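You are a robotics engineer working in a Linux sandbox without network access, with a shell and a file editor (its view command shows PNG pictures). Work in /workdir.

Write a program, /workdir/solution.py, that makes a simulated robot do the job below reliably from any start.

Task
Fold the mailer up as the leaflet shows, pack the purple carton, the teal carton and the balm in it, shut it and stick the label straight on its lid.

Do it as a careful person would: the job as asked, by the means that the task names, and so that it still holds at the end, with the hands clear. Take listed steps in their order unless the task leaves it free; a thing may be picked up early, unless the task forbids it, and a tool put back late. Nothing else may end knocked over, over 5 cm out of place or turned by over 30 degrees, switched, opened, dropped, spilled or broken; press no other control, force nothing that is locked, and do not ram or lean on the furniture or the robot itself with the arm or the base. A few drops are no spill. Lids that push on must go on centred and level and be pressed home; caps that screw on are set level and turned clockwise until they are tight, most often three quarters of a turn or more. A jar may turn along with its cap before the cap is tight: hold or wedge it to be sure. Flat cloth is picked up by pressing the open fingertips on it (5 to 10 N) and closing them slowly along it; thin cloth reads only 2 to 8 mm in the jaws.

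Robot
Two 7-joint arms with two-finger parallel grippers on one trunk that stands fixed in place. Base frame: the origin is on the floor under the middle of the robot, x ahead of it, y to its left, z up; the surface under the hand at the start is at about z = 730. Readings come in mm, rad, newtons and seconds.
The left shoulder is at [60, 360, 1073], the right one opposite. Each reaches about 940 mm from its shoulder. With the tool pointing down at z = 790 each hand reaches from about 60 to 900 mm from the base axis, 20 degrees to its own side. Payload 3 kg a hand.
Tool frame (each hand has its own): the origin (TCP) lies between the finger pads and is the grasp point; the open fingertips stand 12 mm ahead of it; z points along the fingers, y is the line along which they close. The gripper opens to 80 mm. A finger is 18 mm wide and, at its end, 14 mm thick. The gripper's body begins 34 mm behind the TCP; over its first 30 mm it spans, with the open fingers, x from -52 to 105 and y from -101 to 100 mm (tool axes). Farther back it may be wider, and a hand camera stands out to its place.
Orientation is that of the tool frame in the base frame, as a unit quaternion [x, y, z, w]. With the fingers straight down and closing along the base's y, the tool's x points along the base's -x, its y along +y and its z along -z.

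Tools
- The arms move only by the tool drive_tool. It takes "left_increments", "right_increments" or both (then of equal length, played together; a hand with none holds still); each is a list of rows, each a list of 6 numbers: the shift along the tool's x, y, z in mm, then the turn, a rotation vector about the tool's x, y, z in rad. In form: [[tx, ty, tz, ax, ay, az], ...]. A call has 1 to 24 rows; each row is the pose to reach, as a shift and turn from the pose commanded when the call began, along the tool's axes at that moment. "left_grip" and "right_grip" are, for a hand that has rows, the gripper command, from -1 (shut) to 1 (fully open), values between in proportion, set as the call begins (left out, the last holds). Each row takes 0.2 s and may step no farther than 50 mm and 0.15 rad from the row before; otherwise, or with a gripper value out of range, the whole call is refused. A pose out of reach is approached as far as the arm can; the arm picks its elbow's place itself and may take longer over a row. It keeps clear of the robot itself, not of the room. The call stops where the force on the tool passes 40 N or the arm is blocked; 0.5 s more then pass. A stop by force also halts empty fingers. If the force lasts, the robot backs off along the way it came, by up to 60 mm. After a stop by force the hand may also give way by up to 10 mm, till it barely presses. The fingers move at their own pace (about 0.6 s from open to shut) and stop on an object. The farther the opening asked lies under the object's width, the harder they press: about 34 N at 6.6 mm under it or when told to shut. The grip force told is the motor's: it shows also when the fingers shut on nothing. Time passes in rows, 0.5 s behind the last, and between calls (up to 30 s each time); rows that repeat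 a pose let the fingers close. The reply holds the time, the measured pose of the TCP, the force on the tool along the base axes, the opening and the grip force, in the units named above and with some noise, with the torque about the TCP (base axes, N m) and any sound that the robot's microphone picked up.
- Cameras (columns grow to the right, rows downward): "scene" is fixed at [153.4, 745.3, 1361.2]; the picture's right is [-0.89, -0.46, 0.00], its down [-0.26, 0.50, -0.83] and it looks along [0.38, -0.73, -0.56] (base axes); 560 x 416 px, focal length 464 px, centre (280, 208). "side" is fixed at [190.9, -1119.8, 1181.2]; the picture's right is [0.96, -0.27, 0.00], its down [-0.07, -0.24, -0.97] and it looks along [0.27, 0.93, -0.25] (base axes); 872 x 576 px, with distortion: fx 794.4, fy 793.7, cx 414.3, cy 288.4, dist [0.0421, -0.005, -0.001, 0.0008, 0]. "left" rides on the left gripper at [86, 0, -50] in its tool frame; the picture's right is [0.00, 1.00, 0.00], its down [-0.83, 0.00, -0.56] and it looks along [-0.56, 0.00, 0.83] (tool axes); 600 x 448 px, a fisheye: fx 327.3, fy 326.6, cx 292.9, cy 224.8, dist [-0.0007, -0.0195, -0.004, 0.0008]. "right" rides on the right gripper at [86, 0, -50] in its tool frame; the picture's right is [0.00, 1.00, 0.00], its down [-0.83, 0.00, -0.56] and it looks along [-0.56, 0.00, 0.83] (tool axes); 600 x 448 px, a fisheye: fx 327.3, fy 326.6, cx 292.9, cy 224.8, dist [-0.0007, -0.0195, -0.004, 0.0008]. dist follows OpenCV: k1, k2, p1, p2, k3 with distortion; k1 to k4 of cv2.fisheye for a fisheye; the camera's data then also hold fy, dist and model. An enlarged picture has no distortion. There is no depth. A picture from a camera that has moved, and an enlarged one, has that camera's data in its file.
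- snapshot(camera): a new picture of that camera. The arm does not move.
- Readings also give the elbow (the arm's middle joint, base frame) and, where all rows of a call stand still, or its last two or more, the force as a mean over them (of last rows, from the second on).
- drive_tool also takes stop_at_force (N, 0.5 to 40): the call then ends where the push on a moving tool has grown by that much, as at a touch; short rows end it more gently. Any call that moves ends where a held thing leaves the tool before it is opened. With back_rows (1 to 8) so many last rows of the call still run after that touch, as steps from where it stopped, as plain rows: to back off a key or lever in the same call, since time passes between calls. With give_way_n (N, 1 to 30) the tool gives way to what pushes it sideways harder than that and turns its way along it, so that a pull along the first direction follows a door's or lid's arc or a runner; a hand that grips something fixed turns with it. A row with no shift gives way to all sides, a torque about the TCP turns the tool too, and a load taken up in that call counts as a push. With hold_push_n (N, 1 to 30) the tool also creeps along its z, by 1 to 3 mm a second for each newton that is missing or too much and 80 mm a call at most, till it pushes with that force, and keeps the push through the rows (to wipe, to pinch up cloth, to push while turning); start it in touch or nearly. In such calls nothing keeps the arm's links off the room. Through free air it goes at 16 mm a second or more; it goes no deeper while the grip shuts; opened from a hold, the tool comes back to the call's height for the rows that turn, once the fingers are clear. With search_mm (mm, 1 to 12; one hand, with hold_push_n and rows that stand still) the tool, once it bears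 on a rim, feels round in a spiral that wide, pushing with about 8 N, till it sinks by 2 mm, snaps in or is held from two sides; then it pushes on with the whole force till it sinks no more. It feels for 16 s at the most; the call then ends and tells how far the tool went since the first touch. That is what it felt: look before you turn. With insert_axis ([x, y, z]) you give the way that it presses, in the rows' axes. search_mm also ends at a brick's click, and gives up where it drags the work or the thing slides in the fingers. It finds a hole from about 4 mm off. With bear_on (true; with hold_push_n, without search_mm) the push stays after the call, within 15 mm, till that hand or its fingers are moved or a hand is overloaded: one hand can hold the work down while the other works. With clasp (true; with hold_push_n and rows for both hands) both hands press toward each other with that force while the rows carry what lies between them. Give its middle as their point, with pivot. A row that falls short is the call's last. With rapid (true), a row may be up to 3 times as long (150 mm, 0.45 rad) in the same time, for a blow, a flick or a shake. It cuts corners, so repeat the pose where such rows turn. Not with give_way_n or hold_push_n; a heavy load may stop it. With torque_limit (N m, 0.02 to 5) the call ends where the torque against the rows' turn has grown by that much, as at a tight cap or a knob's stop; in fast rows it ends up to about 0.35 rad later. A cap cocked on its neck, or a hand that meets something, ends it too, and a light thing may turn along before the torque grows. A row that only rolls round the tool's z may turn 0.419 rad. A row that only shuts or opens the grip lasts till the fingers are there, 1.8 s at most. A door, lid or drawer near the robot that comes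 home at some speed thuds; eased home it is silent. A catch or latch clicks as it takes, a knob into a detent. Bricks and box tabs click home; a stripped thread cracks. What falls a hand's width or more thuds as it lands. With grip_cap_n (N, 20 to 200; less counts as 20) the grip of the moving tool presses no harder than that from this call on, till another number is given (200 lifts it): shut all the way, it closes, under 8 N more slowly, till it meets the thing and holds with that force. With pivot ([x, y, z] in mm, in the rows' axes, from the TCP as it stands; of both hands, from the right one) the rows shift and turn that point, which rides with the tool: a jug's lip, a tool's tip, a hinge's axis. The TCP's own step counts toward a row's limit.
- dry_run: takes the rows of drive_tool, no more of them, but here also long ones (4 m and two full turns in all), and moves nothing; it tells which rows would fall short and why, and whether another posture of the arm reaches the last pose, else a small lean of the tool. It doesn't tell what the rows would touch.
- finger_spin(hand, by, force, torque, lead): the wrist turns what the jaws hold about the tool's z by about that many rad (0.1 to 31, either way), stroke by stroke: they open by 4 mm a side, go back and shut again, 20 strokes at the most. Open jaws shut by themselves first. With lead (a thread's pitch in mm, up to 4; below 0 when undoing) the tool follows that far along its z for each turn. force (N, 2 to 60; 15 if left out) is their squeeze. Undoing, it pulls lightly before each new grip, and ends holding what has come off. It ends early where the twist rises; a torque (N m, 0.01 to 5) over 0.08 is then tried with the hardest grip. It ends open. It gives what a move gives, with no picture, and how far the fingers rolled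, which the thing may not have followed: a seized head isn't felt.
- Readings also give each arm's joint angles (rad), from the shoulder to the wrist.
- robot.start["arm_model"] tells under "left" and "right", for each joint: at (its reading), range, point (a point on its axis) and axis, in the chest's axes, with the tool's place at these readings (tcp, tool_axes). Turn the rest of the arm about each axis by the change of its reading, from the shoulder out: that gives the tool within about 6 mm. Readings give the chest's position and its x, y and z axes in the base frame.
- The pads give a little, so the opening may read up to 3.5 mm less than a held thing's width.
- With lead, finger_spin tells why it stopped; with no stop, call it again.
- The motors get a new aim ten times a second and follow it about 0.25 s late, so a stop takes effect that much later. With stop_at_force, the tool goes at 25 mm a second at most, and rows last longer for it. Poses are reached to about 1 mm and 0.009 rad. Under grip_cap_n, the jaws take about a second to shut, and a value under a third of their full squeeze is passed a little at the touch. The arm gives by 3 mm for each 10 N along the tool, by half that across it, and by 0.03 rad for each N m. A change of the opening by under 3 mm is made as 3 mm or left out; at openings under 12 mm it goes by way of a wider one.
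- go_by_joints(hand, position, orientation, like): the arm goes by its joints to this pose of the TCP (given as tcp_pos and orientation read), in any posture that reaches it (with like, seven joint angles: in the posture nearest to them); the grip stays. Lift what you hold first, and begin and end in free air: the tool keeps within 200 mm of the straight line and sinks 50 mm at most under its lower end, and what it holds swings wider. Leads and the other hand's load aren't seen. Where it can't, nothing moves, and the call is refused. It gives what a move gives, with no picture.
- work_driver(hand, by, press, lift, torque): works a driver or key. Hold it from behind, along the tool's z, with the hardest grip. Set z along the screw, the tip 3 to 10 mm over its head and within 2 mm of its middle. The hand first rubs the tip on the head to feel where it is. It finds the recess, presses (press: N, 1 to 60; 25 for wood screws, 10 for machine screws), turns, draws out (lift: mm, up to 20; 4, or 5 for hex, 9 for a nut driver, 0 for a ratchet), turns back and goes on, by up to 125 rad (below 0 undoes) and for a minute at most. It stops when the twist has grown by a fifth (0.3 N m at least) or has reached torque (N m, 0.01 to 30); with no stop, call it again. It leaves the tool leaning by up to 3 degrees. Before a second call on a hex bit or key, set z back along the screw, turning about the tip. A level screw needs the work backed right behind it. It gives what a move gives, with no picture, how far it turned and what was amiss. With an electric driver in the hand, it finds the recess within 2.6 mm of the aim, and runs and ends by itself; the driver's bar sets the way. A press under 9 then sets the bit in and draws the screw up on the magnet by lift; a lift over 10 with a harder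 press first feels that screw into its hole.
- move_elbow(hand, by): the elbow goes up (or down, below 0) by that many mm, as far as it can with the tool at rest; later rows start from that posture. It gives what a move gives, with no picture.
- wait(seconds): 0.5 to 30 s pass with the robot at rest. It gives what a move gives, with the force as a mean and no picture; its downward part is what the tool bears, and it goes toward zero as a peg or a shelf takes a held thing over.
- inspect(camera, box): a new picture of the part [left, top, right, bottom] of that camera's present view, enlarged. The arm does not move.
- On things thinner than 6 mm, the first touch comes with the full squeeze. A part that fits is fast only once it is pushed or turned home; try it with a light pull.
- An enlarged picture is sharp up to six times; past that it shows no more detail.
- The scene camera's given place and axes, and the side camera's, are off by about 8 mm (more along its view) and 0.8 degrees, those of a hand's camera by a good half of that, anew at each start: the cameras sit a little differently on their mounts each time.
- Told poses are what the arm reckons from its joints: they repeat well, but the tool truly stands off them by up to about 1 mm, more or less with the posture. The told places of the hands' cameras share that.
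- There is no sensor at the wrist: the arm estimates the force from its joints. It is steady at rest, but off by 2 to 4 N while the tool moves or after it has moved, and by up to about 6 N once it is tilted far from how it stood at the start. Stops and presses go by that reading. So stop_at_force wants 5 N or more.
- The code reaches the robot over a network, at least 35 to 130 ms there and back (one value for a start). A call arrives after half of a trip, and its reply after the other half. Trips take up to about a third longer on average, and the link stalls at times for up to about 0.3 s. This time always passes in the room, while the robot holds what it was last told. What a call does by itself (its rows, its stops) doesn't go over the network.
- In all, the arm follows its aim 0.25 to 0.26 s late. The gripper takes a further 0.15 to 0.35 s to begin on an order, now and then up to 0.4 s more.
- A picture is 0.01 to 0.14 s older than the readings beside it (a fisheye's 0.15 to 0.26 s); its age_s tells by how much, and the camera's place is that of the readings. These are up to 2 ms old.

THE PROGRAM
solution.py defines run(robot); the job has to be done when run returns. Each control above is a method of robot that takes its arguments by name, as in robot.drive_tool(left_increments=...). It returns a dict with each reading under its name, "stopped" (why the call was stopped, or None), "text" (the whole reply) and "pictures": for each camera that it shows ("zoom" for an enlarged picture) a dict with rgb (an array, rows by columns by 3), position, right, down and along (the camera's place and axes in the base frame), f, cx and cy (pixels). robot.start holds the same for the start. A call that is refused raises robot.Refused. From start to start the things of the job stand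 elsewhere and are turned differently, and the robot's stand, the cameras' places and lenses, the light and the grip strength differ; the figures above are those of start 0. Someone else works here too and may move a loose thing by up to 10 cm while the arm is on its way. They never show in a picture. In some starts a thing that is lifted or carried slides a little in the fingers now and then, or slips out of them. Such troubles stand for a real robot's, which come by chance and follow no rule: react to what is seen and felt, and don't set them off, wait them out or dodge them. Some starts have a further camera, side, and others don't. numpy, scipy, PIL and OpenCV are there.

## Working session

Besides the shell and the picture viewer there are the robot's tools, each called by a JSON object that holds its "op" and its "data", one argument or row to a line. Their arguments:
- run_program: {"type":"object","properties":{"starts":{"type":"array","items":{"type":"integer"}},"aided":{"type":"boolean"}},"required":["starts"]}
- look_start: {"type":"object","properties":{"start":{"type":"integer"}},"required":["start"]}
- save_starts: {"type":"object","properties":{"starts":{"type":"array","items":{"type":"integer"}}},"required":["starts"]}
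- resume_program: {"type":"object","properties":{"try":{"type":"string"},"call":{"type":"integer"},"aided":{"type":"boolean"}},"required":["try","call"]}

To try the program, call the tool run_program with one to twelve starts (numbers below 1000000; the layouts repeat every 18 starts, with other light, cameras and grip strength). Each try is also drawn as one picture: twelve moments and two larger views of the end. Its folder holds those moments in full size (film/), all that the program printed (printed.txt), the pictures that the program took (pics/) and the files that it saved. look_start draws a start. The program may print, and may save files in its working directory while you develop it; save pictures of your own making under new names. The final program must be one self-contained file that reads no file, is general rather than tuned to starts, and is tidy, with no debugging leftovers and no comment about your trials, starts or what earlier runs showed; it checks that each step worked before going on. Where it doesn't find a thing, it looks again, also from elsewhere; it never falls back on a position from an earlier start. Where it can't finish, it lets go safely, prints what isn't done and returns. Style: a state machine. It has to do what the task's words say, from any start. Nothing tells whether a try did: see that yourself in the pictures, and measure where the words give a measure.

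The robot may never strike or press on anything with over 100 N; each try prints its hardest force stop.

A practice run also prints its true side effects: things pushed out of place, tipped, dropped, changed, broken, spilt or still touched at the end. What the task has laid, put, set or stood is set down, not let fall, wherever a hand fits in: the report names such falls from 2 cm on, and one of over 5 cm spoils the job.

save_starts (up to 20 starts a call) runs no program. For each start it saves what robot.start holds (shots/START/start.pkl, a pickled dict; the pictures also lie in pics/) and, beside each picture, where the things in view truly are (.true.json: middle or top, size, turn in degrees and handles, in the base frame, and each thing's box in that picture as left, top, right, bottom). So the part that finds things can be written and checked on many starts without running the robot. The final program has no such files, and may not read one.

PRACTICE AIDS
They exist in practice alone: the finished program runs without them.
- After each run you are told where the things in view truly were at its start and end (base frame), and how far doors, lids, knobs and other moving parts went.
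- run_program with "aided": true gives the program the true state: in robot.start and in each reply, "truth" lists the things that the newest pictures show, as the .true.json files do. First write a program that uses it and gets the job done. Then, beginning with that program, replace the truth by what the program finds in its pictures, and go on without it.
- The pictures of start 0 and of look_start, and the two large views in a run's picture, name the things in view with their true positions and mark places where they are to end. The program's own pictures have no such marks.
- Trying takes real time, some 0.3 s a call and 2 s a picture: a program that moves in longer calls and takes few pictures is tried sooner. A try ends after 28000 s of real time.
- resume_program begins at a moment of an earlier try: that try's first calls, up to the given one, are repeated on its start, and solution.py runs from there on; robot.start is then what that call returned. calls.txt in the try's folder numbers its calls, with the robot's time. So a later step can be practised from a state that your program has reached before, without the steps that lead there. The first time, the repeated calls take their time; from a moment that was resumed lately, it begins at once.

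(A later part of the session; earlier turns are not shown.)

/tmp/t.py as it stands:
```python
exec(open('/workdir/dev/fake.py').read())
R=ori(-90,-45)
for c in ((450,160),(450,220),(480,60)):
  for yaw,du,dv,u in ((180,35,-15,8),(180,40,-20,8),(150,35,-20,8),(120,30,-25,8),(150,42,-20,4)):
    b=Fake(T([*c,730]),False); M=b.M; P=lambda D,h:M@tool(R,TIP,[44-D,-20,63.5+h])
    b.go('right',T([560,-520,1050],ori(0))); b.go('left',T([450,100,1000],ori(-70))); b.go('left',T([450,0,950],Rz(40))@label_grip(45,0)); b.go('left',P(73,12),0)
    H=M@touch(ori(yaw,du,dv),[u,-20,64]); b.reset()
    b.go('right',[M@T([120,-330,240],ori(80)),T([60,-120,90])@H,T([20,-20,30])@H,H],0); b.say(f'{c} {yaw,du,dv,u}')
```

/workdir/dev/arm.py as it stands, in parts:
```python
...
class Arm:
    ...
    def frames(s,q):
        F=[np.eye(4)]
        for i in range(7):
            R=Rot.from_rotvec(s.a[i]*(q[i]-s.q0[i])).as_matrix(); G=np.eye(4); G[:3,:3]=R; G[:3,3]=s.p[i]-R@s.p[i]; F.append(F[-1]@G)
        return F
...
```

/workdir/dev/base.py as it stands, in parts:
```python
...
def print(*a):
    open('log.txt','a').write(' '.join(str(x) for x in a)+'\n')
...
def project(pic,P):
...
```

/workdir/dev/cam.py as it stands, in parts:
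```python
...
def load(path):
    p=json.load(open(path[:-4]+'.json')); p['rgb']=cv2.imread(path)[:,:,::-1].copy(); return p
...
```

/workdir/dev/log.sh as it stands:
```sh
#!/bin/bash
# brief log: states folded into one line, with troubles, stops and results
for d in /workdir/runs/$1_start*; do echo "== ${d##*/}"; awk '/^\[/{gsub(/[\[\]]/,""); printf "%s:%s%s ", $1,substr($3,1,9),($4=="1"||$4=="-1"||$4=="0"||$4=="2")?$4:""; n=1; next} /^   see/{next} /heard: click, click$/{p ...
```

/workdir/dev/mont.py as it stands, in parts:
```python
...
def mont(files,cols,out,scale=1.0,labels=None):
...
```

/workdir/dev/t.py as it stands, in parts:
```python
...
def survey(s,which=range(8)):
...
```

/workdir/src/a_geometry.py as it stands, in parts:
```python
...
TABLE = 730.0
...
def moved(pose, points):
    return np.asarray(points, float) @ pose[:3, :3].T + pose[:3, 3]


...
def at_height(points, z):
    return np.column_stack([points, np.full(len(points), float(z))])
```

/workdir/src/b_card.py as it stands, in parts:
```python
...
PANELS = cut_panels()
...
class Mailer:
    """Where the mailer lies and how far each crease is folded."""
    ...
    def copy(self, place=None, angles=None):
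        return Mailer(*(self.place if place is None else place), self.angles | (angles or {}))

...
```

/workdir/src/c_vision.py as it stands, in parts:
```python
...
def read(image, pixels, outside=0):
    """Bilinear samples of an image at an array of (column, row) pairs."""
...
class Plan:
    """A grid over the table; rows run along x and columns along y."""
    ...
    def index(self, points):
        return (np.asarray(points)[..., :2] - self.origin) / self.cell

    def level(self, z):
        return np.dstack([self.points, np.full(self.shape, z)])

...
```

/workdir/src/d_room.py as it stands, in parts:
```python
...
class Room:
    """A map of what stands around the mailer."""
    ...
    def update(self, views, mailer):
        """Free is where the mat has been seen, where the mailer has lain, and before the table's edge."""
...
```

```bash
cd /workdir && sed -n 306,320p src/g_job.py; which git; mkdir -p bak && cp -r src bak/src_079; cat dev/places.py; cat dev/mont.py; cat dev/sim.py | head -80; dev/log.sh 079
```

```text
            return ("make_room", "sides", "fold_ears", RIGHT)
        arms, box = self.arms, self.mailer.pose
        start, slope = self.angle("back"), self.angle("back") + self.angle("lid")
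        hold = box @ put(downward(0, -6), [9, 0, 12], [-27, -42, 3])

        def wing(back, lid_slope=0.0):
            return box @ lid_frame(back, lid_slope) @ put(downward(0, 24), TIP, [LID_HINGE + 52, WING_HINGE, 23])

        self.hover({LEFT: up(wing(start, slope), 80), RIGHT: up(hold, 100)}, {LEFT: 40, RIGHT: 80})
        arms.move({LEFT: wing(start, slope), RIGHT: up(hold, 10)}, step=15)
        self.pinch(LEFT)
        arms.press(RIGHT, hold, 10)
        self.expect({"back": 72, "lid": -88, ("wing", LEFT): 90},
                    [{"back": a, "lid": s - a} for a in range(0, 91, 9) for s in (0, -10, -18) if s * -4 <= a])
        arms.go(LEFT, [wing(a) for a in (8, 16, 24, 32, 40, 50, 65, 80, 100, 115, 128, 140, 150) if a > start], step=8)
exec(open('/workdir/dev/t.py').read())
F=pickle.load(open('data/fits.pkl','rb')); out={}
for s in range(18):
    V,tr=survey(s); V[0].mounts.update(F[s][1]); m=Mailer(*F[s][0])
    lab=find_label([V[1],V[3],V[7]],Plan(250,950,-500,200,4)); edge=find_table_edge(V)
    room=Room(edge,lab); room.update(V,m)
    out[s]=(m.place,room.__dict__,{n:tr[n] for n in('purple carton','teal carton','balm')})
pickle.dump(out,open('data/places.pkl','wb'))
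import cv2,numpy as np,sys
def mont(files,cols,out,scale=1.0,labels=None):
    ims=[cv2.imread(f) if isinstance(f,str) else f for f in files]
    h=max(i.shape[0] for i in ims);w=max(i.shape[1] for i in ims)
    rows=(len(ims)+cols-1)//cols
    M=np.zeros((rows*h,cols*w,3),np.uint8)
    for k,i in enumerate(ims):
        y,x=k//cols*h,k%cols*w
        M[y:y+i.shape[0],x:x+i.shape[1]]=i
        if labels: cv2.putText(M,str(labels[k]),(x+5,y+20),0,0.6,(0,255,255),2)
    if scale!=1: M=cv2.resize(M,None,fx=scale,fy=scale,interpolation=cv2.INTER_AREA if scale<1 else cv2.INTER_CUBIC)
    cv2.imwrite(out,M)
if __name__=='__main__':
    mont(sys.argv[4:],int(sys.argv[2]),sys.argv[1],float(sys.argv[3]),[f.split('/')[-1][:-4] if 'shots' not in f else f.split('/')[1] for f in sys.argv[4:]])
"offline run of the state machine: kinematics and clearances only"
exec(open('/workdir/dev/t.py').read())
from arm import Arm,gap
import collections
_c=open('/workdir/dev/clear.py').read(); exec(_c[_c.index('def _boxes'):_c.index('def card_gaps')])
PL=pickle.load(open('/workdir/data/places.pkl','rb'))
class FR:
    class Refused(Exception): pass
class FArms(Arms):
    def __init__(s):
        s.A={1:Arm('left'),-1:Arm('right')}; s.aim={k:a.fk(a.q) for k,a in s.A.items()}; s.w={1:80,-1:80}; s.aimed_width={1:80,-1:80}; s.carrying=set(); s.n=0; s.log=[]; s.t=0; s.trace=[]
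        s.last={'text':'click','stopped':None}
    def pose(s,k): return s.aim[k]
    def width(s,k): return s.held if s.w[k]==0 else s.w[k]
    held=3
    def force(s,k): return np.zeros(3)
    def wait(s,t): s.t+=t
    def twisted(s,k): q=s.A[k].q; return max(abs(q[0]),abs(q[2]))>1.2
    def swing(s,k,P):
        A=s.A[k]; A.q=A.q0.copy(); X=A.fk(A.q)
        for t in np.linspace(0,1,8)[1:]: A.ik(between(X,P,t),6)
        s.aim[k]=P
    def drive(s,rows,widths,options):
        import inspect
        line=[f for f in inspect.stack(0) if f.filename.endswith('g_job.py') and f.function not in('hover','<lambda>')][0]
        s.w.update({k:v for k,v in widths.items() if v is not None and k in rows[0]}); s.t+=0.2*len(rows)+0.6; s.n+=1
        g=hg=(999,); jm=(9,); err=(0,); done=dict(s.aim)
        for i,row in enumerate(rows):
            s.aim.update(row)
            if i<len(rows)-1 and all(apart(done[k],row[k])[0]<25 and apart(done[k],row[k])[1]<.2 for k in row): continue
            done=dict(s.aim)
            for k in row:
                err=max(err,(round(s.A[k].ik(row[k],7)),HAND[k][0])); m,j=s.A[k].margin(); jm=min(jm,(round(float(m),2),HAND[k][0]+str(j)))
                s.trace.append((s.state,line.lineno,k,row[k],s.w[k],s.job.mailer.copy() if s.job.mailer else None))
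            d,kk=gap(s.A[1],s.A[-1]); g=min(g,(round(d),kk))
            if d<90: d,kk=hands_gap(s.aim[1],s.w[1],s.aim[-1],s.w[-1]); hg=min(hg,(round(d),kk))
        bad=[x for x,c in((('arm',g),g[0]<24),(('hand',hg),hg[0]<1),(('jm',jm),jm[0]<.03),(('err',err),err[0]>2)) if c]
        if bad: s.log.append((s.state,line.lineno,bad))
class FJob(Job):
    def __init__(s,n,p2=None):
        place,room,s.tr=PL[n]; s.arms=FArms(); s.arms.job=s; s.mailer=Mailer(*place); s.unsure=[]; s.views=[]; s.goods=make_goods()
        R=s.room=Room(0,0); R.__dict__.update(room); R.update=lambda *a:None; s.places=[]
        for g in s.goods:
            def find(*a,g=g,**k): t=s.tr[g.name]; g.place=np.array([*t['centre'][:2],t['yaw']]); g.top=736+g.size[2]; return True
            g.find=find
        global find_label; find_label=lambda *a:R.label
    def pictures(s,*a): return []
    def observe(s): s.withdraw(); s.unsure=[]; s.arms.t+=1
    def confirm(s): s.arms.t+=1
    def packed(s,g): return True
    def step(s,state):
        s.arms.state=state; s.arms.held=26 if state[0] in('pick','lay_in') else 3
        r=Job.step(s,state)
        if state[0] in('slide_to_edge','make_room'): s.places.append(tuple(int(x) for x in s.mailer.place[:2]))
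        return r
    def recover(s): raise SystemExit('trouble')
def play(n,p2=None,show=True):
    j=FJob(n,p2); j.run(('slide_to_edge',))
    if show:
        print(f'== {n} {j.places} t={j.arms.t:.0f} calls={j.arms.n}')
        seen={}
        for st,l,b in j.arms.log: seen.setdefault((st,l),b)
        for (st,l),b in seen.items(): print('  ',*st,l,*[f'{k}{v}'.replace(' ','').replace("'",'') for k,v in b])
    return j
if __name__=='__main__':
    for n in sys.argv[1:]: play(int(n))
== 079_start0
0:survey 
   edge 345.2 label [409.6 -185.5 13.5] blank [527.3 147.0 -16.1] [529.0, 147.0, 731.0] -16.0 [-0.8 -0.9 5.6 -0.0 -0.1 -0.2] [4.1 5.8 10.8 -0.2 0.3 0.2]
16:slide_to_ 40:fold_fron 57:make_room 70:fold_wing 95:fold_back 114:make_room 127:fold_ears-1 157:fold_ears1 187:crease_si-1 206:crease_si1 232:make_room 232:roll_side-1 cc 267:roll_side1 cc 296:make_room 309:pick0 319:lay_in0 327:pick0 ok(1.13) 330:pick1 339:lay_in1 347:pick1 ok(1.00) 350:pick2 359:lay_in2 367:pick2 ok(1.09) 370:crease_tu 398:shut_lid 
   ! 412 shut_lid 604 right hand out of reach, approached as far as the arm can: row 9 (row 9: joint 1, 2 at its end (1 is at the shoulder); short by 25.0 mm and 0.0 rad)
shut_lid: a pose is out of reach
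   ! 418 release 45 right hand out of reach, approached as far as the arm can: row 2 (row 2: joint 1, 2 at its end (1 is at the shoulder); short by 9.0 mm and 0.0 rad)
   ! 419 release 47 right hand out of reach, approached as far as the arm can: row 1
426:shut_lid 453:take_labe 461:stick_lab 
   label [7.2 -17.0 64.0] turn -0.25613223429536447 2 [792.0, 796.0]
   towel [] [[608.0, 485.0, 753.0]]
END [498 818s/1171]
== 079_start1
0:survey 
   edge 246.4 label [370.0 -283.7 -31.0] blank [431.0 87.2 -11.6] [431.0, 87.0, 731.0] -12.0 [-1.7 1.0 2.5 0.2 0.5 0.1] [3.4 0.7 -4.9 0.2 -0.4 -0.2]
16:slide_to_ 40:fold_fron 59:make_room 72:fold_wing 97:fold_back 116:make_room 129:fold_ears-1 159:fold_ears1 191:crease_si-1 208:crease_si1 230:make_room 230:roll_side-1 cc 263:roll_side1 cc 292:make_room 305:pick0 315:lay_in0 323:pick0 ok(1.11) 326:pick1 335:lay_in1 343:pick1 ok(0.99) 346:pick2 355:lay_in2 363:pick2 ok(0.97) 366:crease_tu 392:shut_lid 
   ! 406 shut_lid 604 right hand out of reach, approached as far as the arm can: row 9 (row 9: joint 1, 2 at its end (1 is at the shoulder); short by 20.0 mm and 0.0 rad)
shut_lid: a pose is out of reach
   ! 412 release 45 right hand out of reach, approached as far as the arm can: row 2 (row 2: joint 1, 2 at its end (1 is at the shoulder); short by 9.0 mm and 0.0 rad)
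   ! 413 release 47 right hand out of reach, approached as far as the arm can: row 1
418:shut_lid 443:take_labe 451:stick_lab 
   label [4.1 -16.4 64.0] turn 0.17657093018544856 2 [792.0, 796.0]
   towel [] [[507.0, 385.0, 753.0]]
END [488 816s/1264]
== 079_start11
0:survey 
   edge 246.1 label [354.1 -220.0 18.8] blank [454.3 212.6 -7.6] [455.0, 212.0, 732.0] -8.0 [-0.8 1.6 6.0 -0.1 0.6 0.5] [3.1 -1.9 -4.9 0.5 -0.2 -0.4]
16:slide_to_ 40:fold_fron 59:make_room 72:fold_wing 
fold_wings: a wing does not rise
90:fold_wing 
fold_wings: a wing does not rise
108:fold_wing 133:fold_back 152:make_room 178:fold_ears-1 
   ! 185 fold_ears 339 stopped in row 5 (left hand): the force on the tool passed its limit at 43 N (the readings are from after the stop); the commanded pose is now the measured one
   ! 186 fold_ears 339 stopped in row 6 (left hand): the force on the tool passed its limit at 54 N (the readings are from after the stop); the commanded pose is now the measured one
fold_ears: the arm was stopped: stopped in row 6 (left hand): the force on the tool passed its limit at 54 N (the readings are from after the stop); the commanded pose is now the measured on
196:fold_ears-1 
   ! 203 fold_ears 339 stopped in row 5 (left hand): the force on the tool passed its limit at 47 N (the readings are from after the stop); the commanded pose is now the measured one
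   ! 204 fold_ears 339 stopped in row 6 (left hand): the force on the tool passed its limit at 48 N (the readings are from after the stop); the commanded pose is now the measured one
fold_ears: the arm was stopped: stopped in row 6 (left hand): the force on the tool passed its limit at 48 N (the readings are from after the stop); the commanded pose is now the measured on
212:fold_ears-1 
   ! 219 fold_ears 339 stopped in row 5 (left hand): the force on the tool passed its limit at 54 N (the readings are from after the stop); the commanded pose is now the measured one
   ! 220 fold_ears 339 stopped in row 6 (left hand): the force on the tool passed its limit at 46 N (the readings are from after the stop); the commanded pose is now the measured one
fold_ears: the arm was stopped: stopped in row 6 (left hand): the force on the tool passed its limit at 46 N (the readings are from after the stop); the commanded pose is now the measured on
228:fold_ears-1 
   ! 235 fold_ears 339 stopped in row 5 (left hand): the force on the tool passed its limit at 40 N (the readings are from after the stop); the commanded pose is now the measured one
   ! 236 fold_ears 339 stopped in row 6 (left hand): the force on the tool passed its limit at 45 N (the readings are from after the stop); the commanded pose is now the measured one
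fold_ears: the arm was stopped: stopped in row 6 (left hand): the force on the tool passed its limit at 45 N (the readings are from after the stop); the commanded pose is now the measured on
244:fold_ears-1 
   ! 251 fold_ears 339 stopped in row 5 (left hand): the force on the tool passed its limit at 43 N (the readings are from after the stop); the commanded pose is now the measured one
   ! 252 fold_ears 339 stopped in row 6 (left hand): the force on the tool passed its limit at 52 N (the readings are from after the stop); the commanded pose is now the measured one
fold_ears: the arm was stopped: stopped in row 6 (left hand): the force on the tool passed its limit at 52 N (the readings are from after the stop); the commanded pose is now the measured on
260:fold_ears-1 
   ! 268 twist_ear 358 stopped in row 8 (left hand): the force on the tool passed its limit at 42 N (the readings are from after the stop); the commanded pose is now the measured one
   ! 269 twist_ear 358 stopped in row 4 (left hand): the force on the tool passed its limit at 46 N (the readings are from after the stop); the commanded pose is now the measured one
fold_ears: the arm was stopped: stopped in row 4 (left hand): the force on the tool passed its limit at 46 N (the readings are from after the stop); the commanded pose is now the measured on
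Not done: fold ears, and the steps after it.
   towel [] [[486.0, 432.0, 746.0]]
END [277 350s/771]
== 079_start3
0:survey 
   edge 345.1 label [419.8 -305.6 5.8] blank [535.6 89.4 -5.5] [537.0, 90.0, 732.0] -5.0 [-1.3 -2.5 -3.5 -0.4 0.5 -0.3] [0.3 -2.2 -3.5 -0.3 -0.1 0.3]
16:slide_to_ 40:fold_fron 57:make_room 70:fold_wing 95:fold_back 114:make_room 127:fold_ears-1 
   ! 146 twist_ear 360 stopped in row 1 (left hand): the force on the tool passed its limit at 41 N (the readings are from after the stop); the commanded pose is now the measured one
159:fold_ears1 189:crease_si-1 208:crease_si1 230:make_room 230:roll_side-1 cc 262:roll_side1 
   ! 270 roll_side 410 stopped in row 7 (left hand): the force on the tool passed its limit at 40 N (the readings are from after the stop); the commanded pose is now the measured one
cc 294:make_room 307:pick0 320:lay_in0 328:pick0 ok(1.06) 331:pick1 340:lay_in1 348:pick1 ok(0.96) 351:pick2 363:lay_in2 371:pick2 ok(0.98) 374:crease_tu 402:shut_lid 435:take_labe 443:stick_lab 
stick_label: go_by_joints was refused: it found no way there; nothing moved
465:stick_lab 
   ! 472 stick_label 651 stopped in row 17 (left hand): the force on the tool passed its limit at 48 N (the readings are from after the stop); the commanded pose is now the measured one
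   ! 473 stick_label 651 stopped in row 8 (left hand): the force on the tool passed its limit at 50 N (the readings are from after the stop); the commanded pose is now the measured one
stick_label: the arm was stopped: stopped in row 8 (left hand): the force on the tool passed its limit at 50 N (the readings are from after the stop); the commanded pose is now the measured 
481:stick_lab 
   ! 488 stick_label 651 stopped in row 17 (left hand): the force on the tool passed its limit at 49 N (the readings are from after the stop); the commanded pose is now the measured one
   ! 489 stick_label 651 stopped in row 8 (left hand): the force on the tool passed its limit at 45 N (the readings are from after the stop); the commanded pose is now the measured one
stick_label: the arm was stopped: stopped in row 8 (left hand): the force on the tool passed its limit at 45 N (the readings are from after the stop); the commanded pose is now the measured 
497:stick_lab 
   ! 504 stick_label 651 stopped in row 17 (left hand): the force on the tool passed its limit at 49 N (the readings are from after the stop); the commanded pose is now the measured one
   ! 505 stick_label 651 stopped in row 8 (left hand): the force on the tool passed its limit at 44 N (the readings are from after the stop); the commanded pose is now the measured one
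stick_label: the arm was stopped: stopped in row 8 (left hand): the force on the tool passed its limit at 44 N (the readings are from after the stop); the commanded pose is now the measured 
513:stick_lab 
   ! 520 stick_label 651 stopped in row 17 (left hand): the force on the tool passed its limit at 48 N (the readings are from after the stop); the commanded pose is now the measured one
   ! 521 stick_label 651 stopped in row 8 (left hand): the force on the tool passed its limit at 47 N (the readings are from after the stop); the commanded pose is now the measured one
stick_label: the arm was stopped: stopped in row 8 (left hand): the force on the tool passed its limit at 47 N (the readings are from after the stop); the commanded pose is now the measured 
529:stick_lab 
   ! 536 stick_label 651 stopped in row 17 (left hand): the force on the tool passed its limit at 47 N (the readings are from after the stop); the commanded pose is now the measured one
   ! 537 stick_label 651 stopped in row 8 (left hand): the force on the tool passed its limit at 48 N (the readings are from after the stop); the commanded pose is now the measured one
stick_label: the arm was stopped: stopped in row 8 (left hand): the force on the tool passed its limit at 48 N (the readings are from after the stop); the commanded pose is now the measured 
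Not done: stick label, and the steps after it.
   label [-3.5 -19.0 64.0] turn -0.2906058978478825 2 [792.0, 796.0]
   towel [] [[610.0, 382.0, 751.0]]
END [543 866s/1523]which: no git in (/usr/local/sbin:/usr/local/bin:/usr/sbin:/usr/bin:/sbin:/bin)
```

```bash
cd /workdir && cat > /tmp/tw.py <<'EOF'
exec(open('/workdir/dev/t.py').read())
F=pickle.load(open('data/fits.pkl','rb')); PL=pickle.load(open('data/places.pkl','rb'))
ims=[];L=[int(a) for a in sys.argv[1:]]
for s in L:
    V,tr=survey(s); V[0].mounts.update(F[s][1]); m=Mailer(*F[s][0])
    R=Room(0,0); R.__dict__.update(PL[s][1])
    t=[v for k,v in tr.items() if 'towel' in k][0]
    print(s,m.place,R.edge,{k:t[k] for k in t if k in('centre','size','yaw')})
    P=Plan(300,900,50,700,1.5)
    v=V[6]; im=read(v.rgb,v.project(P.level(TABLE+3)))[...,::-1].clip(0,255).astype(np.uint8).copy()
    for n,pose in m.frames().items():
        cv2.polylines(im,[np.round(P.index(moved(pose,at_height(PANELS[n].outline,0)))[:,::-1]).astype(np.int32)],True,(255,255,0),1)
    for c in cv2.findContours(R.cloth,cv2.RETR_EXTERNAL,cv2.CHAIN_APPROX_SIMPLE)[0]:
        pts=R.plan.points[c[:,0,1],c[:,0,0]]
        cv2.polylines(im,[np.round(P.index(pts)[:,::-1]).astype(np.int32)],True,(0,255,255),1)
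    ims.append(np.ascontiguousarray(im[::-1,::-1]))
mont(ims,4,'v/a.png',1,L)
EOF
python /tmp/tw.py 1 3 4 11 5 8 10 14
```

```text
1 [431.7  87.2 -11.7] 246.88203003974715 {'centre': [508.0, 385.0, 753.0]}
3 [535.5  89.5  -5.6] 344.54284714006695 {'centre': [616.0, 383.0, 753.0]}
4 [450.5 219.7 107.3] 245.06644959608832 {'centre': [511.0, 536.0, 754.0]}
11 [455.  212.8  -7.8] 246.29228048958595 {'centre': [509.0, 485.0, 753.0]}
5 [438.3 158.3  22.1] 246.36929141526173 {'centre': [508.0, 435.0, 753.0]}
8 [404.7 191.7  10.7] 296.6844883259789 {'centre': [558.0, 485.0, 753.0]}Traceback (most recent call last):
  File "/tmp/tw.py", line 7, in <module>
    t=[v for k,v in tr.items() if 'towel' in k][0]
      ~~~~~~~~~~~~~~~~~~~~~~~~~~~~~~~~~~~~~~~~~^^^
IndexError: list index out of range
```

View /workdir/v/a.png

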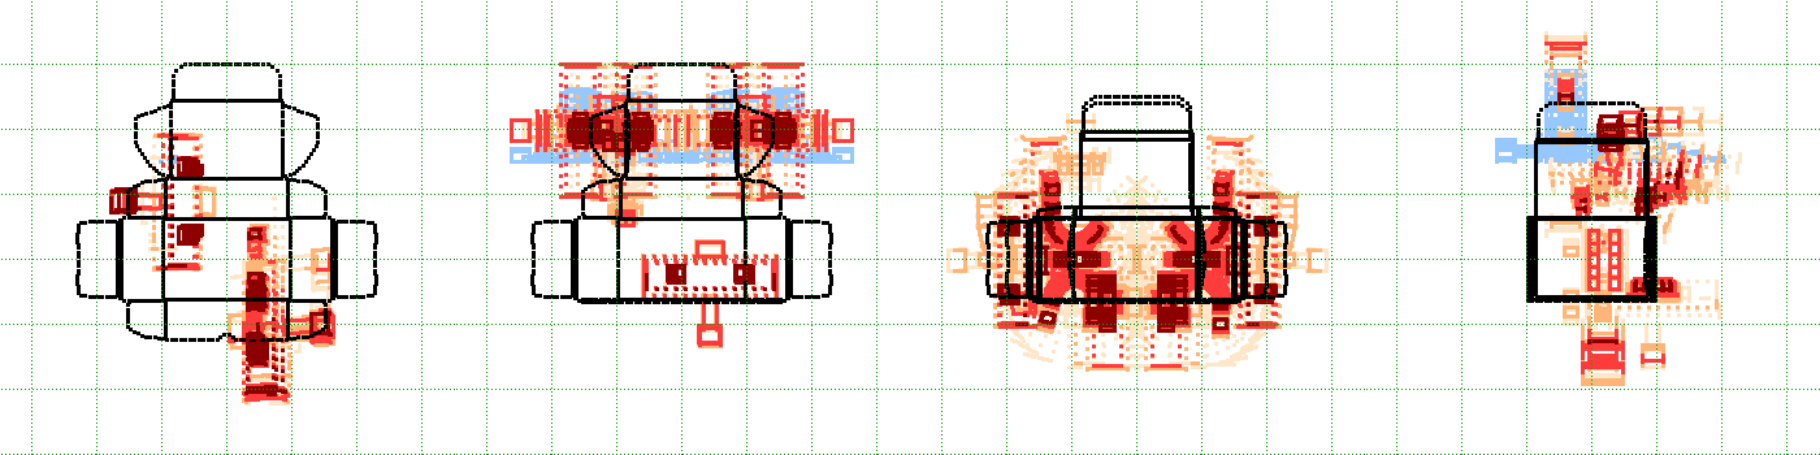

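```bash
cd /workdir && sed -i "s/t=\[v for k,v in tr.items() if 'towel' in k\]\[0\]/t=([v for k,v in tr.items() if 'towel' in k]+[{}])[0]/" /tmp/tw.py && python /tmp/tw.py 1 3 4 11 5 8 10 14
```

```text
1 [431.7  87.2 -11.7] 246.88203003974715 {'centre': [508.0, 385.0, 753.0]}
3 [535.5  89.5  -5.6] 344.54284714006695 {'centre': [616.0, 383.0, 753.0]}
4 [450.5 219.7 107.3] 245.06644959608832 {'centre': [511.0, 536.0, 754.0]}
11 [455.  212.8  -7.8] 246.29228048958595 {'centre': [509.0, 485.0, 753.0]}
5 [438.3 158.3  22.1] 246.36929141526173 {'centre': [508.0, 435.0, 753.0]}
8 [404.7 191.7  10.7] 296.6844883259789 {'centre': [558.0, 485.0, 753.0]}
10 [491.  288.8 -11.1] 296.05426592705317 {}
14 [461.4 296.8  38.1] 246.51926763764607 {}
```

View /workdir/v/a.png

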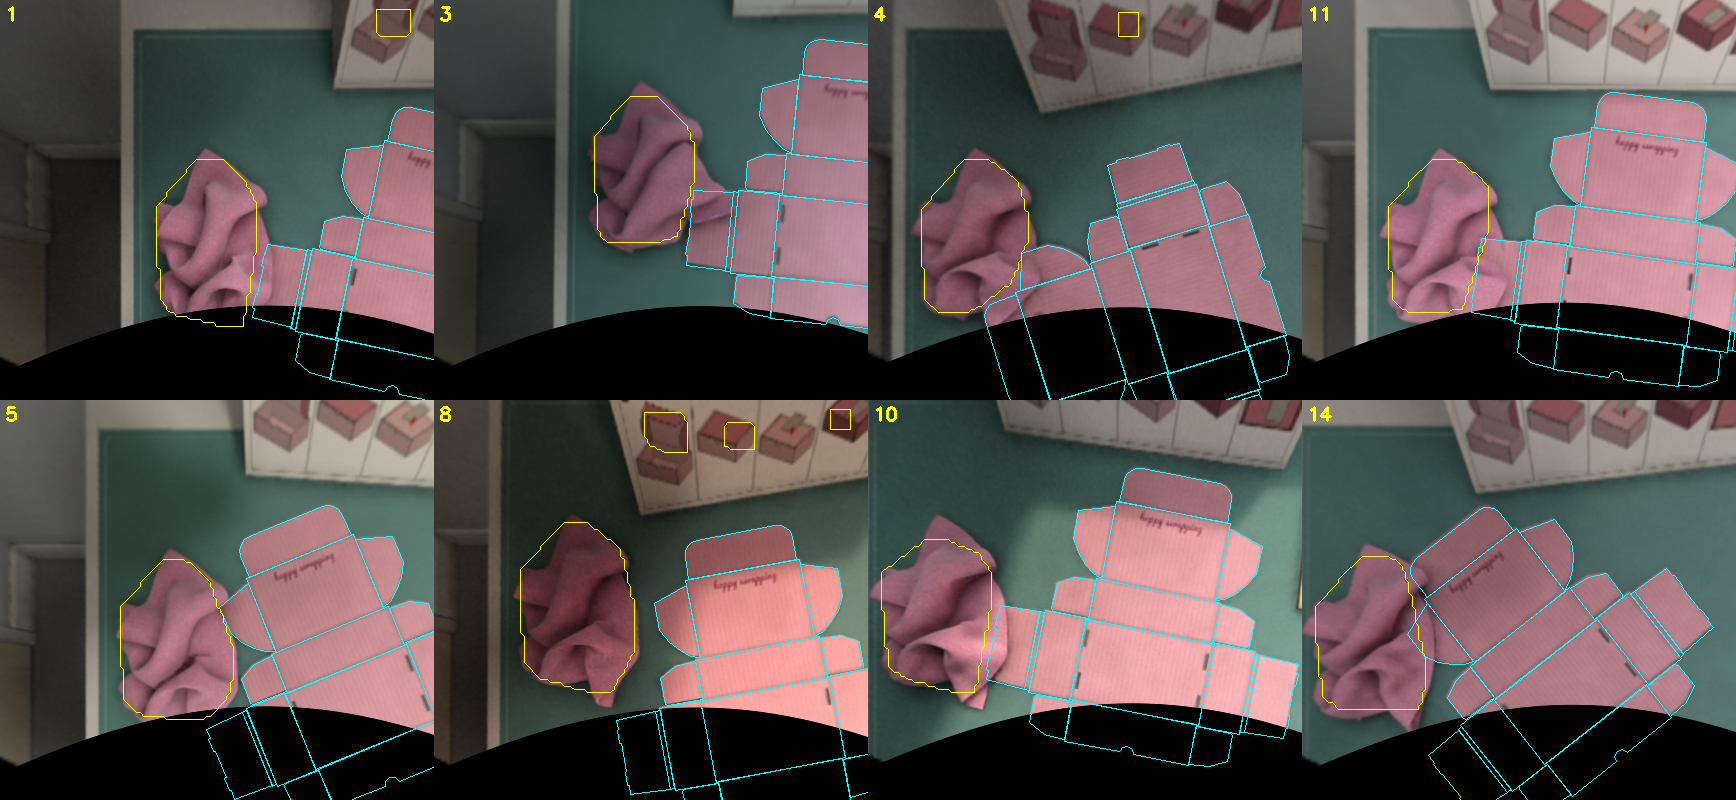

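```bash
cd /workdir && awk '$1>=405 && $1<=413' runs/079_start0/moves.txt | cut -c1-220; awk '$1>=426 && $1<=498' runs/079_start0/moves.txt | cut -c1-200; echo; awk '$1>=127 && $1<=158' runs/079_start3/moves.txt | cut -c1-150; sed -n 1,60p dev/arm.py
```

```text
405 660 hold_box 533  R[-37 -94 40] F[3 -1 5] w9.4
406 662 shut_lid 591  L[230 39 135] F[0 1 1] w40.0
407 667 shut_lid 593  L[52 39 180] F[0 1 4] w40.0
408 668 step_aside 432  R[-37 -95 38] F[1 0 0] w26.5
409 671 step_aside 434  R[-52 -263 188] F[0 1 0] w26.5
410 673 shut_lid 601  L[-2 31 159] F[0 1 2] w40.0
411 679 shut_lid 604  R[101 -237 143] F[0 -1 0] w80.1 q[2.375, -1.075, -1.881, 1.93, -0.602, 1.162, -2.169]
412 682 shut_lid 604  R[87 -53 48] F[-2 -1 0] w80.1 q[2.859, -1.723, -1.7, 1.34, -0.922, 1.466, -2.313] right hand out of reach, approached as far as the arm can: row 9 (row 9: joint 1, 2 at its end (1 is at the shoulder
427 702 shut_lid 597  L[41 37 251] F[0 0 1] w40.0 R[40 -280 260] F[0 -1 1] w80.1
428 703 pictures 72 
431 706 shut_lid 598  L[41 35 201] F[-1 2 1] w40.0
432 708 shut_lid 601  L[-3 32 159] F[-1 2 2] w40.0
433 714 shut_lid 604  R[91 -61 53] F[-2 0 0] w80.1
434 715 shut_lid 604  R[84 -31 38] F[0 1 2] w80.1
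435 716 shut_lid 605  R[72 -31 36] F[-1 0 1] w80.1
436 717 shut_lid 606  L[-6 32 140] F[1 3 2] w44.2
437 720 shut_lid 609  L[-10 31 128] F[-2 2 3] w42.9
438 721 shut_lid 609  L[-15 31 111] F[-3 0 4] w47.6
439 722 shut_lid 609  L[-17 31 99] F[-3 2 4] w52.0
440 723 shut_lid 609  L[-18 31 90] F[-4 0 6] w55.6
441 724 shut_lid 609  L[-21 32 80] F[-3 1 5] w59.0
442 726 shut_lid 610  L[-29 32 83] F[0 2 0] w73.1
443 728 shut_lid 611  L[-34 31 64] F[-2 2 8] w79.8
444 732 shut_lid 612 
445 733 shut_lid 613  L[-35 32 69] F[1 2 0] w80.1
446 734 shut_lid 614  L[-34 33 188] F[1 0 -1] w80.1
447 738 shut_lid 615  R[111 -270 208] F[0 1 0] w80.1
448 739 withdraw 90  L[-35 32 188] F[0 0 1] w80.1
449 740 withdraw 91  L[40 200 260] F[0 1 1] w80.1
450 742 withdraw 94  L[40 199 260] F[1 1 0] w80.1 R[41 -201 260] F[0 1 0] w80.1
451 744 pictures 72 
454 748 stand_by 99  R[35 -681 308] F[0 1 1] w80.1
455 753 take_label 626  L[-13 -278 210] F[0 1 0] w40.0
456 754 pictures 72 
458 757 take_label 633  L[-102 -324 103] F[-2 1 3] w40.0 q[2.014, 0.831, -0.826, 1.943, -0.365, 0.625, 0.34]
459 758 take_label 634  L[-75 -318 75] F[-2 0 2] w40.0 q[1.939, 0.895, -0.799, 1.918, -0.361, 0.559, 0.337]
460 760 take_label 635  L[-76 -319 79] F[-3 4 12] w5.2 q[1.951, 0.892, -0.81, 1.92, -0.368, 0.564, 0.344]
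461 764 take_label 637  L[-75 -318 145] F[-3 0 3] w0.3 q[2.005, 0.757, -0.874, 1.953, -0.389, 0.648, 0.272]
462 767 stick_label 647  L[-1 -17 183] F[-3 1 2] w0.3 q[2.194, 0.859, -1.635, 2.73, -0.979, -0.38, 0.293]
463 771 stick_label 648  R[120 -210 215] F[1 0 0] w80.1
464 772 pictures 72 
467 773 stick_label 650  L[-1 -17 133] F[-3 1 2] w0.3 q[2.082, 1.03, -1.431, 2.73, -0.759, -0.515, 0.265]
468 777 stick_label 651  L[-25 -17 78] F[-3 3 8] w0.3 q[2.061, 1.105, -1.199, 2.768, -0.417, -0.567, 0.141]
469 781 stick_label 655  R[21 -6 80] F[0 0 0] w0.0
470 782 stick_label 656  R[21 -6 73] F[-4 -1 7] w0.0
471 784 stick_label 658  L[-20 -17 81] F[-3 1 2] w16.4 q[2.04, 1.086, -1.21, 2.758, -0.438, -0.564, 0.131]
472 787 stick_label 659  L[-52 -18 82] F[-2 1 3] w16.4 q[2.159, 1.066, -1.211, 2.833, -0.398, -0.538, 0.152]
473 789 stick_label 660  L[-53 -17 214] F[-3 1 2] w16.4 q[2.663, 0.682, -1.911, 2.927, -0.597, -0.147, -0.108]
474 793 stick_label 661  L[35 280 300] F[1 2 -1] w16.4
475 794 stick_label 662  R[21 -6 112] F[-1 0 1] w0.0
476 796 stick_label 665  R[34 -19 72] F[1 -1 1] w17.9
477 797 stick_label 666  R[35 -19 66] F[-4 -4 13] w18.5
478 798 stick_label 667  R[34 -19 84] F[1 1 1] w17.9
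479 799 stick_label 665  R[16 -19 72] F[-1 0 1] w17.9
480 800 stick_label 666  R[17 -19 66] F[-4 -4 14] w18.2
481 801 stick_label 667  R[15 -19 83] F[1 0 0] w17.9
482 802 stick_label 665  R[-2 -19 72] F[0 -1 2] w17.9
483 803 stick_label 666  R[-2 -19 65] F[-4 -3 12] w17.9
484 804 stick_label 667  R[-1 -19 84] F[0 -1 0] w17.9
485 805 stick_label 665  R[-20 -19 72] F[0 1 0] w17.9
486 806 stick_label 666  R[-20 -18 64] F[-3 -2 10] w18.2
487 807 stick_label 667  R[-20 -19 84] F[2 0 -1] w17.9
488 808 stick_label 665  R[-38 -19 72] F[-1 -1 2] w17.9
489 810 stick_label 666  R[-36 -19 64] F[-3 -3 8] w18.2
490 811 stick_label 667  R[-38 -18 84] F[-1 0 -1] w17.9
491 812 withdraw 90  R[-37 -19 188] F[-1 -1 0] w17.9
492 815 withdraw 91  R[43 -200 260] F[-1 -1 0] w17.9
493 816 withdraw 94  L[36 200 260] F[0 0 1] w80.1 R[43 -200 260] F[-1 0 0] w80.1
494 818 pictures 72 

128 185 fold_ears 337  L[0 203 95] F[0 0 -2] w79.6
129 186 pictures 72 
132 188 fold_ears 338  L[-1 204 17] F[1 -1 -3] w79.6
133 188 fold_ears 339  L[0 204 11] F[0 -1 -3] w79.6
134 190 fold_ears 339  L[1 203 7] F[-3 1 20] w79.4
135 193 twist_ear 358  R[-68 -129 115] F[2 0 1] w59.9
136 194 twist_ear 359  R[-68 -129 40] F[1 1 1] w59.9
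137 196 twist_ear 360  R[-67 -129 41] F[2 0 0] w2.9
138 201 twist_ear 362  R[-39 -70 43] F[6 6 0] w2.9
139 202 twist_ear 362  R[-42 -68 43] F[5 5 2] w2.9
140 208 twist_ear 363 
141 210 twist_ear 364  R[-30 -98 43] F[3 3 2] w2.9
142 211 twist_ear 365  R[-30 -99 43] F[1 1 0] w23.8
143 213 twist_ear 365  R[-31 -99 122] F[1 0 1] w23.8
144 217 twist_ear 358  R[75 -129 113] F[0 1 3] w59.8
145 218 twist_ear 359  R[75 -129 38] F[1 2 2] w59.8
146 220 twist_ear 360  R[75 -129 39] F[1 3 2] w2.9 stopped in row 1 (left hand): the force on the tool passed its limit at 41 N (the readings are from
147 221 twist_ear 360  L[1 202 6] F[-1 -1 24] w79.4
148 222 twist_ear 360  R[75 -129 39] F[2 4 4] w2.9
149 227 twist_ear 362  R[37 -74 43] F[0 0 3] w2.9
150 228 twist_ear 362  R[42 -69 43] F[0 -2 4] w2.9
151 234 twist_ear 363 
152 236 twist_ear 364  R[30 -98 43] F[0 4 5] w2.9
153 238 twist_ear 365  R[30 -99 43] F[1 2 0] w23.8
154 239 twist_ear 365  R[24 -100 121] F[1 0 -1] w23.8
155 241 fold_ears 342  L[0 204 114] F[1 -2 -1] w79.6
156 245 withdraw 94  L[41 200 259] F[1 -1 -1] w79.6 R[39 -201 259] F[3 0 0] w79.9
157 246 pictures 72 
"offline arm model: FK, incremental IK, sphere clearances"
import pickle,numpy as np
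from scipy.spatial.transform import Rotation as Rot
_d=pickle.load(open('/workdir/shots/0/start.pkl','rb')); AM=_d['arm_model']; CH=np.array([0,0,1073.])
class Arm:
    def __init__(s,h):
        m=AM[h]; s.q0=np.array(m['at']); s.p=np.array(m['point'])+CH; s.a=np.array(m['axis']); s.a/=np.linalg.norm(s.a,axis=1)[:,None]
        s.rng=np.array(m['range']); s.T0=np.eye(4); s.T0[:3,3]=np.array(m['tcp'])+CH; s.T0[:3,:3]=Rot.from_matrix(np.array(m['tool_axes']).T).as_matrix()
        sg=1 if h=="left" else -1; W=s.p[4]; a5,a6,a7=sg*s.a[4],s.a[5],sg*s.a[6]; J=s.p[6]+a7*107; E=s.p[3]; a4=s.a[3]
        S=[(5,W-a6*k,55) for k in(40,72)]+[(5,W-a6*92+a5*k,35) for k in(60,120)]+[(5,W+a5*k,60) for k in(180,240,300)]
        S+=[(6,W,52),(6,(W+J)/2,48)]+[(6,J+a7*k,44) for k in(36,0,-40)]+[(7,J+a7*k,44) for k in(-70,-90)]
        S+=[(4,E+a4*k,62) for k in(-50,50)]
        s.nh=len(S); S+=[(7,(s.T0@np.array([0,y,-66,1]))[:3],36) for y in(-68,-25,25,68)]
        s.S=S; s.q=s.q0.copy(); s.rest=np.array([0,-0.15,0,2.3,0,1.0,0])
    def frames(s,q):
        F=[np.eye(4)]
        for i in range(7):
            R=Rot.from_rotvec(s.a[i]*(q[i]-s.q0[i])).as_matrix(); G=np.eye(4); G[:3,:3]=R; G[:3,3]=s.p[i]-R@s.p[i]; F.append(F[-1]@G)
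        return F
    def fk(s,q): return s.frames(q)[7]@s.T0
    def spheres(s,q=None):
        F=s.frames(s.q if q is None else q)
        return np.array([F[l][:3,:3]@p+F[l][:3,3] for l,p,r in s.S]),np.array([r for l,p,r in s.S],float)
    def ik(s,P,it=12,k=0.15):
        q=s.q.copy()
        for n in range(it):
            F=s.frames(q); X=F[7]@s.T0
            e=np.r_[(P[:3,3]-X[:3,3])/1000,Rot.from_matrix(P[:3,:3]@X[:3,:3].T).as_rotvec()]
            Jm=np.zeros((6,7))
            for i in range(7):
                a=F[i][:3,:3]@s.a[i]; p=F[i][:3,:3]@s.p[i]+F[i][:3,3]; Jm[:3,i]=np.cross(a,X[:3,3]-p)/1000; Jm[3:,i]=a
            Ji=Jm.T@np.linalg.inv(Jm@Jm.T+1e-5*np.eye(6))
            w=np.array([1,1,1,1,1,1,.0])
            dq=Ji@e+(k if n<it-3 else 0)*(np.eye(7)-Ji@Jm)@(w*(s.rest-q))
            q=np.clip(q+dq*min(1,0.3/max(abs(dq).max(),1e-9)),s.rng[:,0],s.rng[:,1])
        s.q=q; X=s.fk(q)
        return np.linalg.norm(X[:3,3]-P[:3,3])+200*Rot.from_matrix(P[:3,:3]@X[:3,:3].T).magnitude()
    def margin(s):
        m=np.minimum(s.q-s.rng[:,0],s.rng[:,1]-s.q); return m.min(),int(m.argmin())+1
def gap(A,B,qa=None,qb=None):
    pa,ra=A.spheres(qa); pb,rb=B.spheres(qb)
    D=np.linalg.norm(pa[:,None]-pb,axis=2)-ra[:,None]-rb; D[A.nh:,B.nh:]=999; i,j=map(int,np.unravel_index(D.argmin(),D.shape))
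    return D.min(),(A.S[i][0]+(i>=A.nh),B.S[j][0]+(j>=B.nh))
if __name__=='__main__':
    import json; np.set_printoptions(precision=2,suppress=True,linewidth=200)
    L,R=Arm('left'),Arm('right')
    for o in json.load(open('/workdir/runs/032_start0/joints.json')):
        e=np.linalg.norm(L.fk(o['L'])[:3,3]-np.array(o['PL'])[:3,3])
        for _ in range(4): L.ik(np.array(o['PL'])); R.ik(np.array(o['PR']))
        print(o['tag'],'%.1f'%e,gap(L,R,o['L'],o['R']),'ik',gap(L,R),L.q-o['L'],R.q-o['R'])
```

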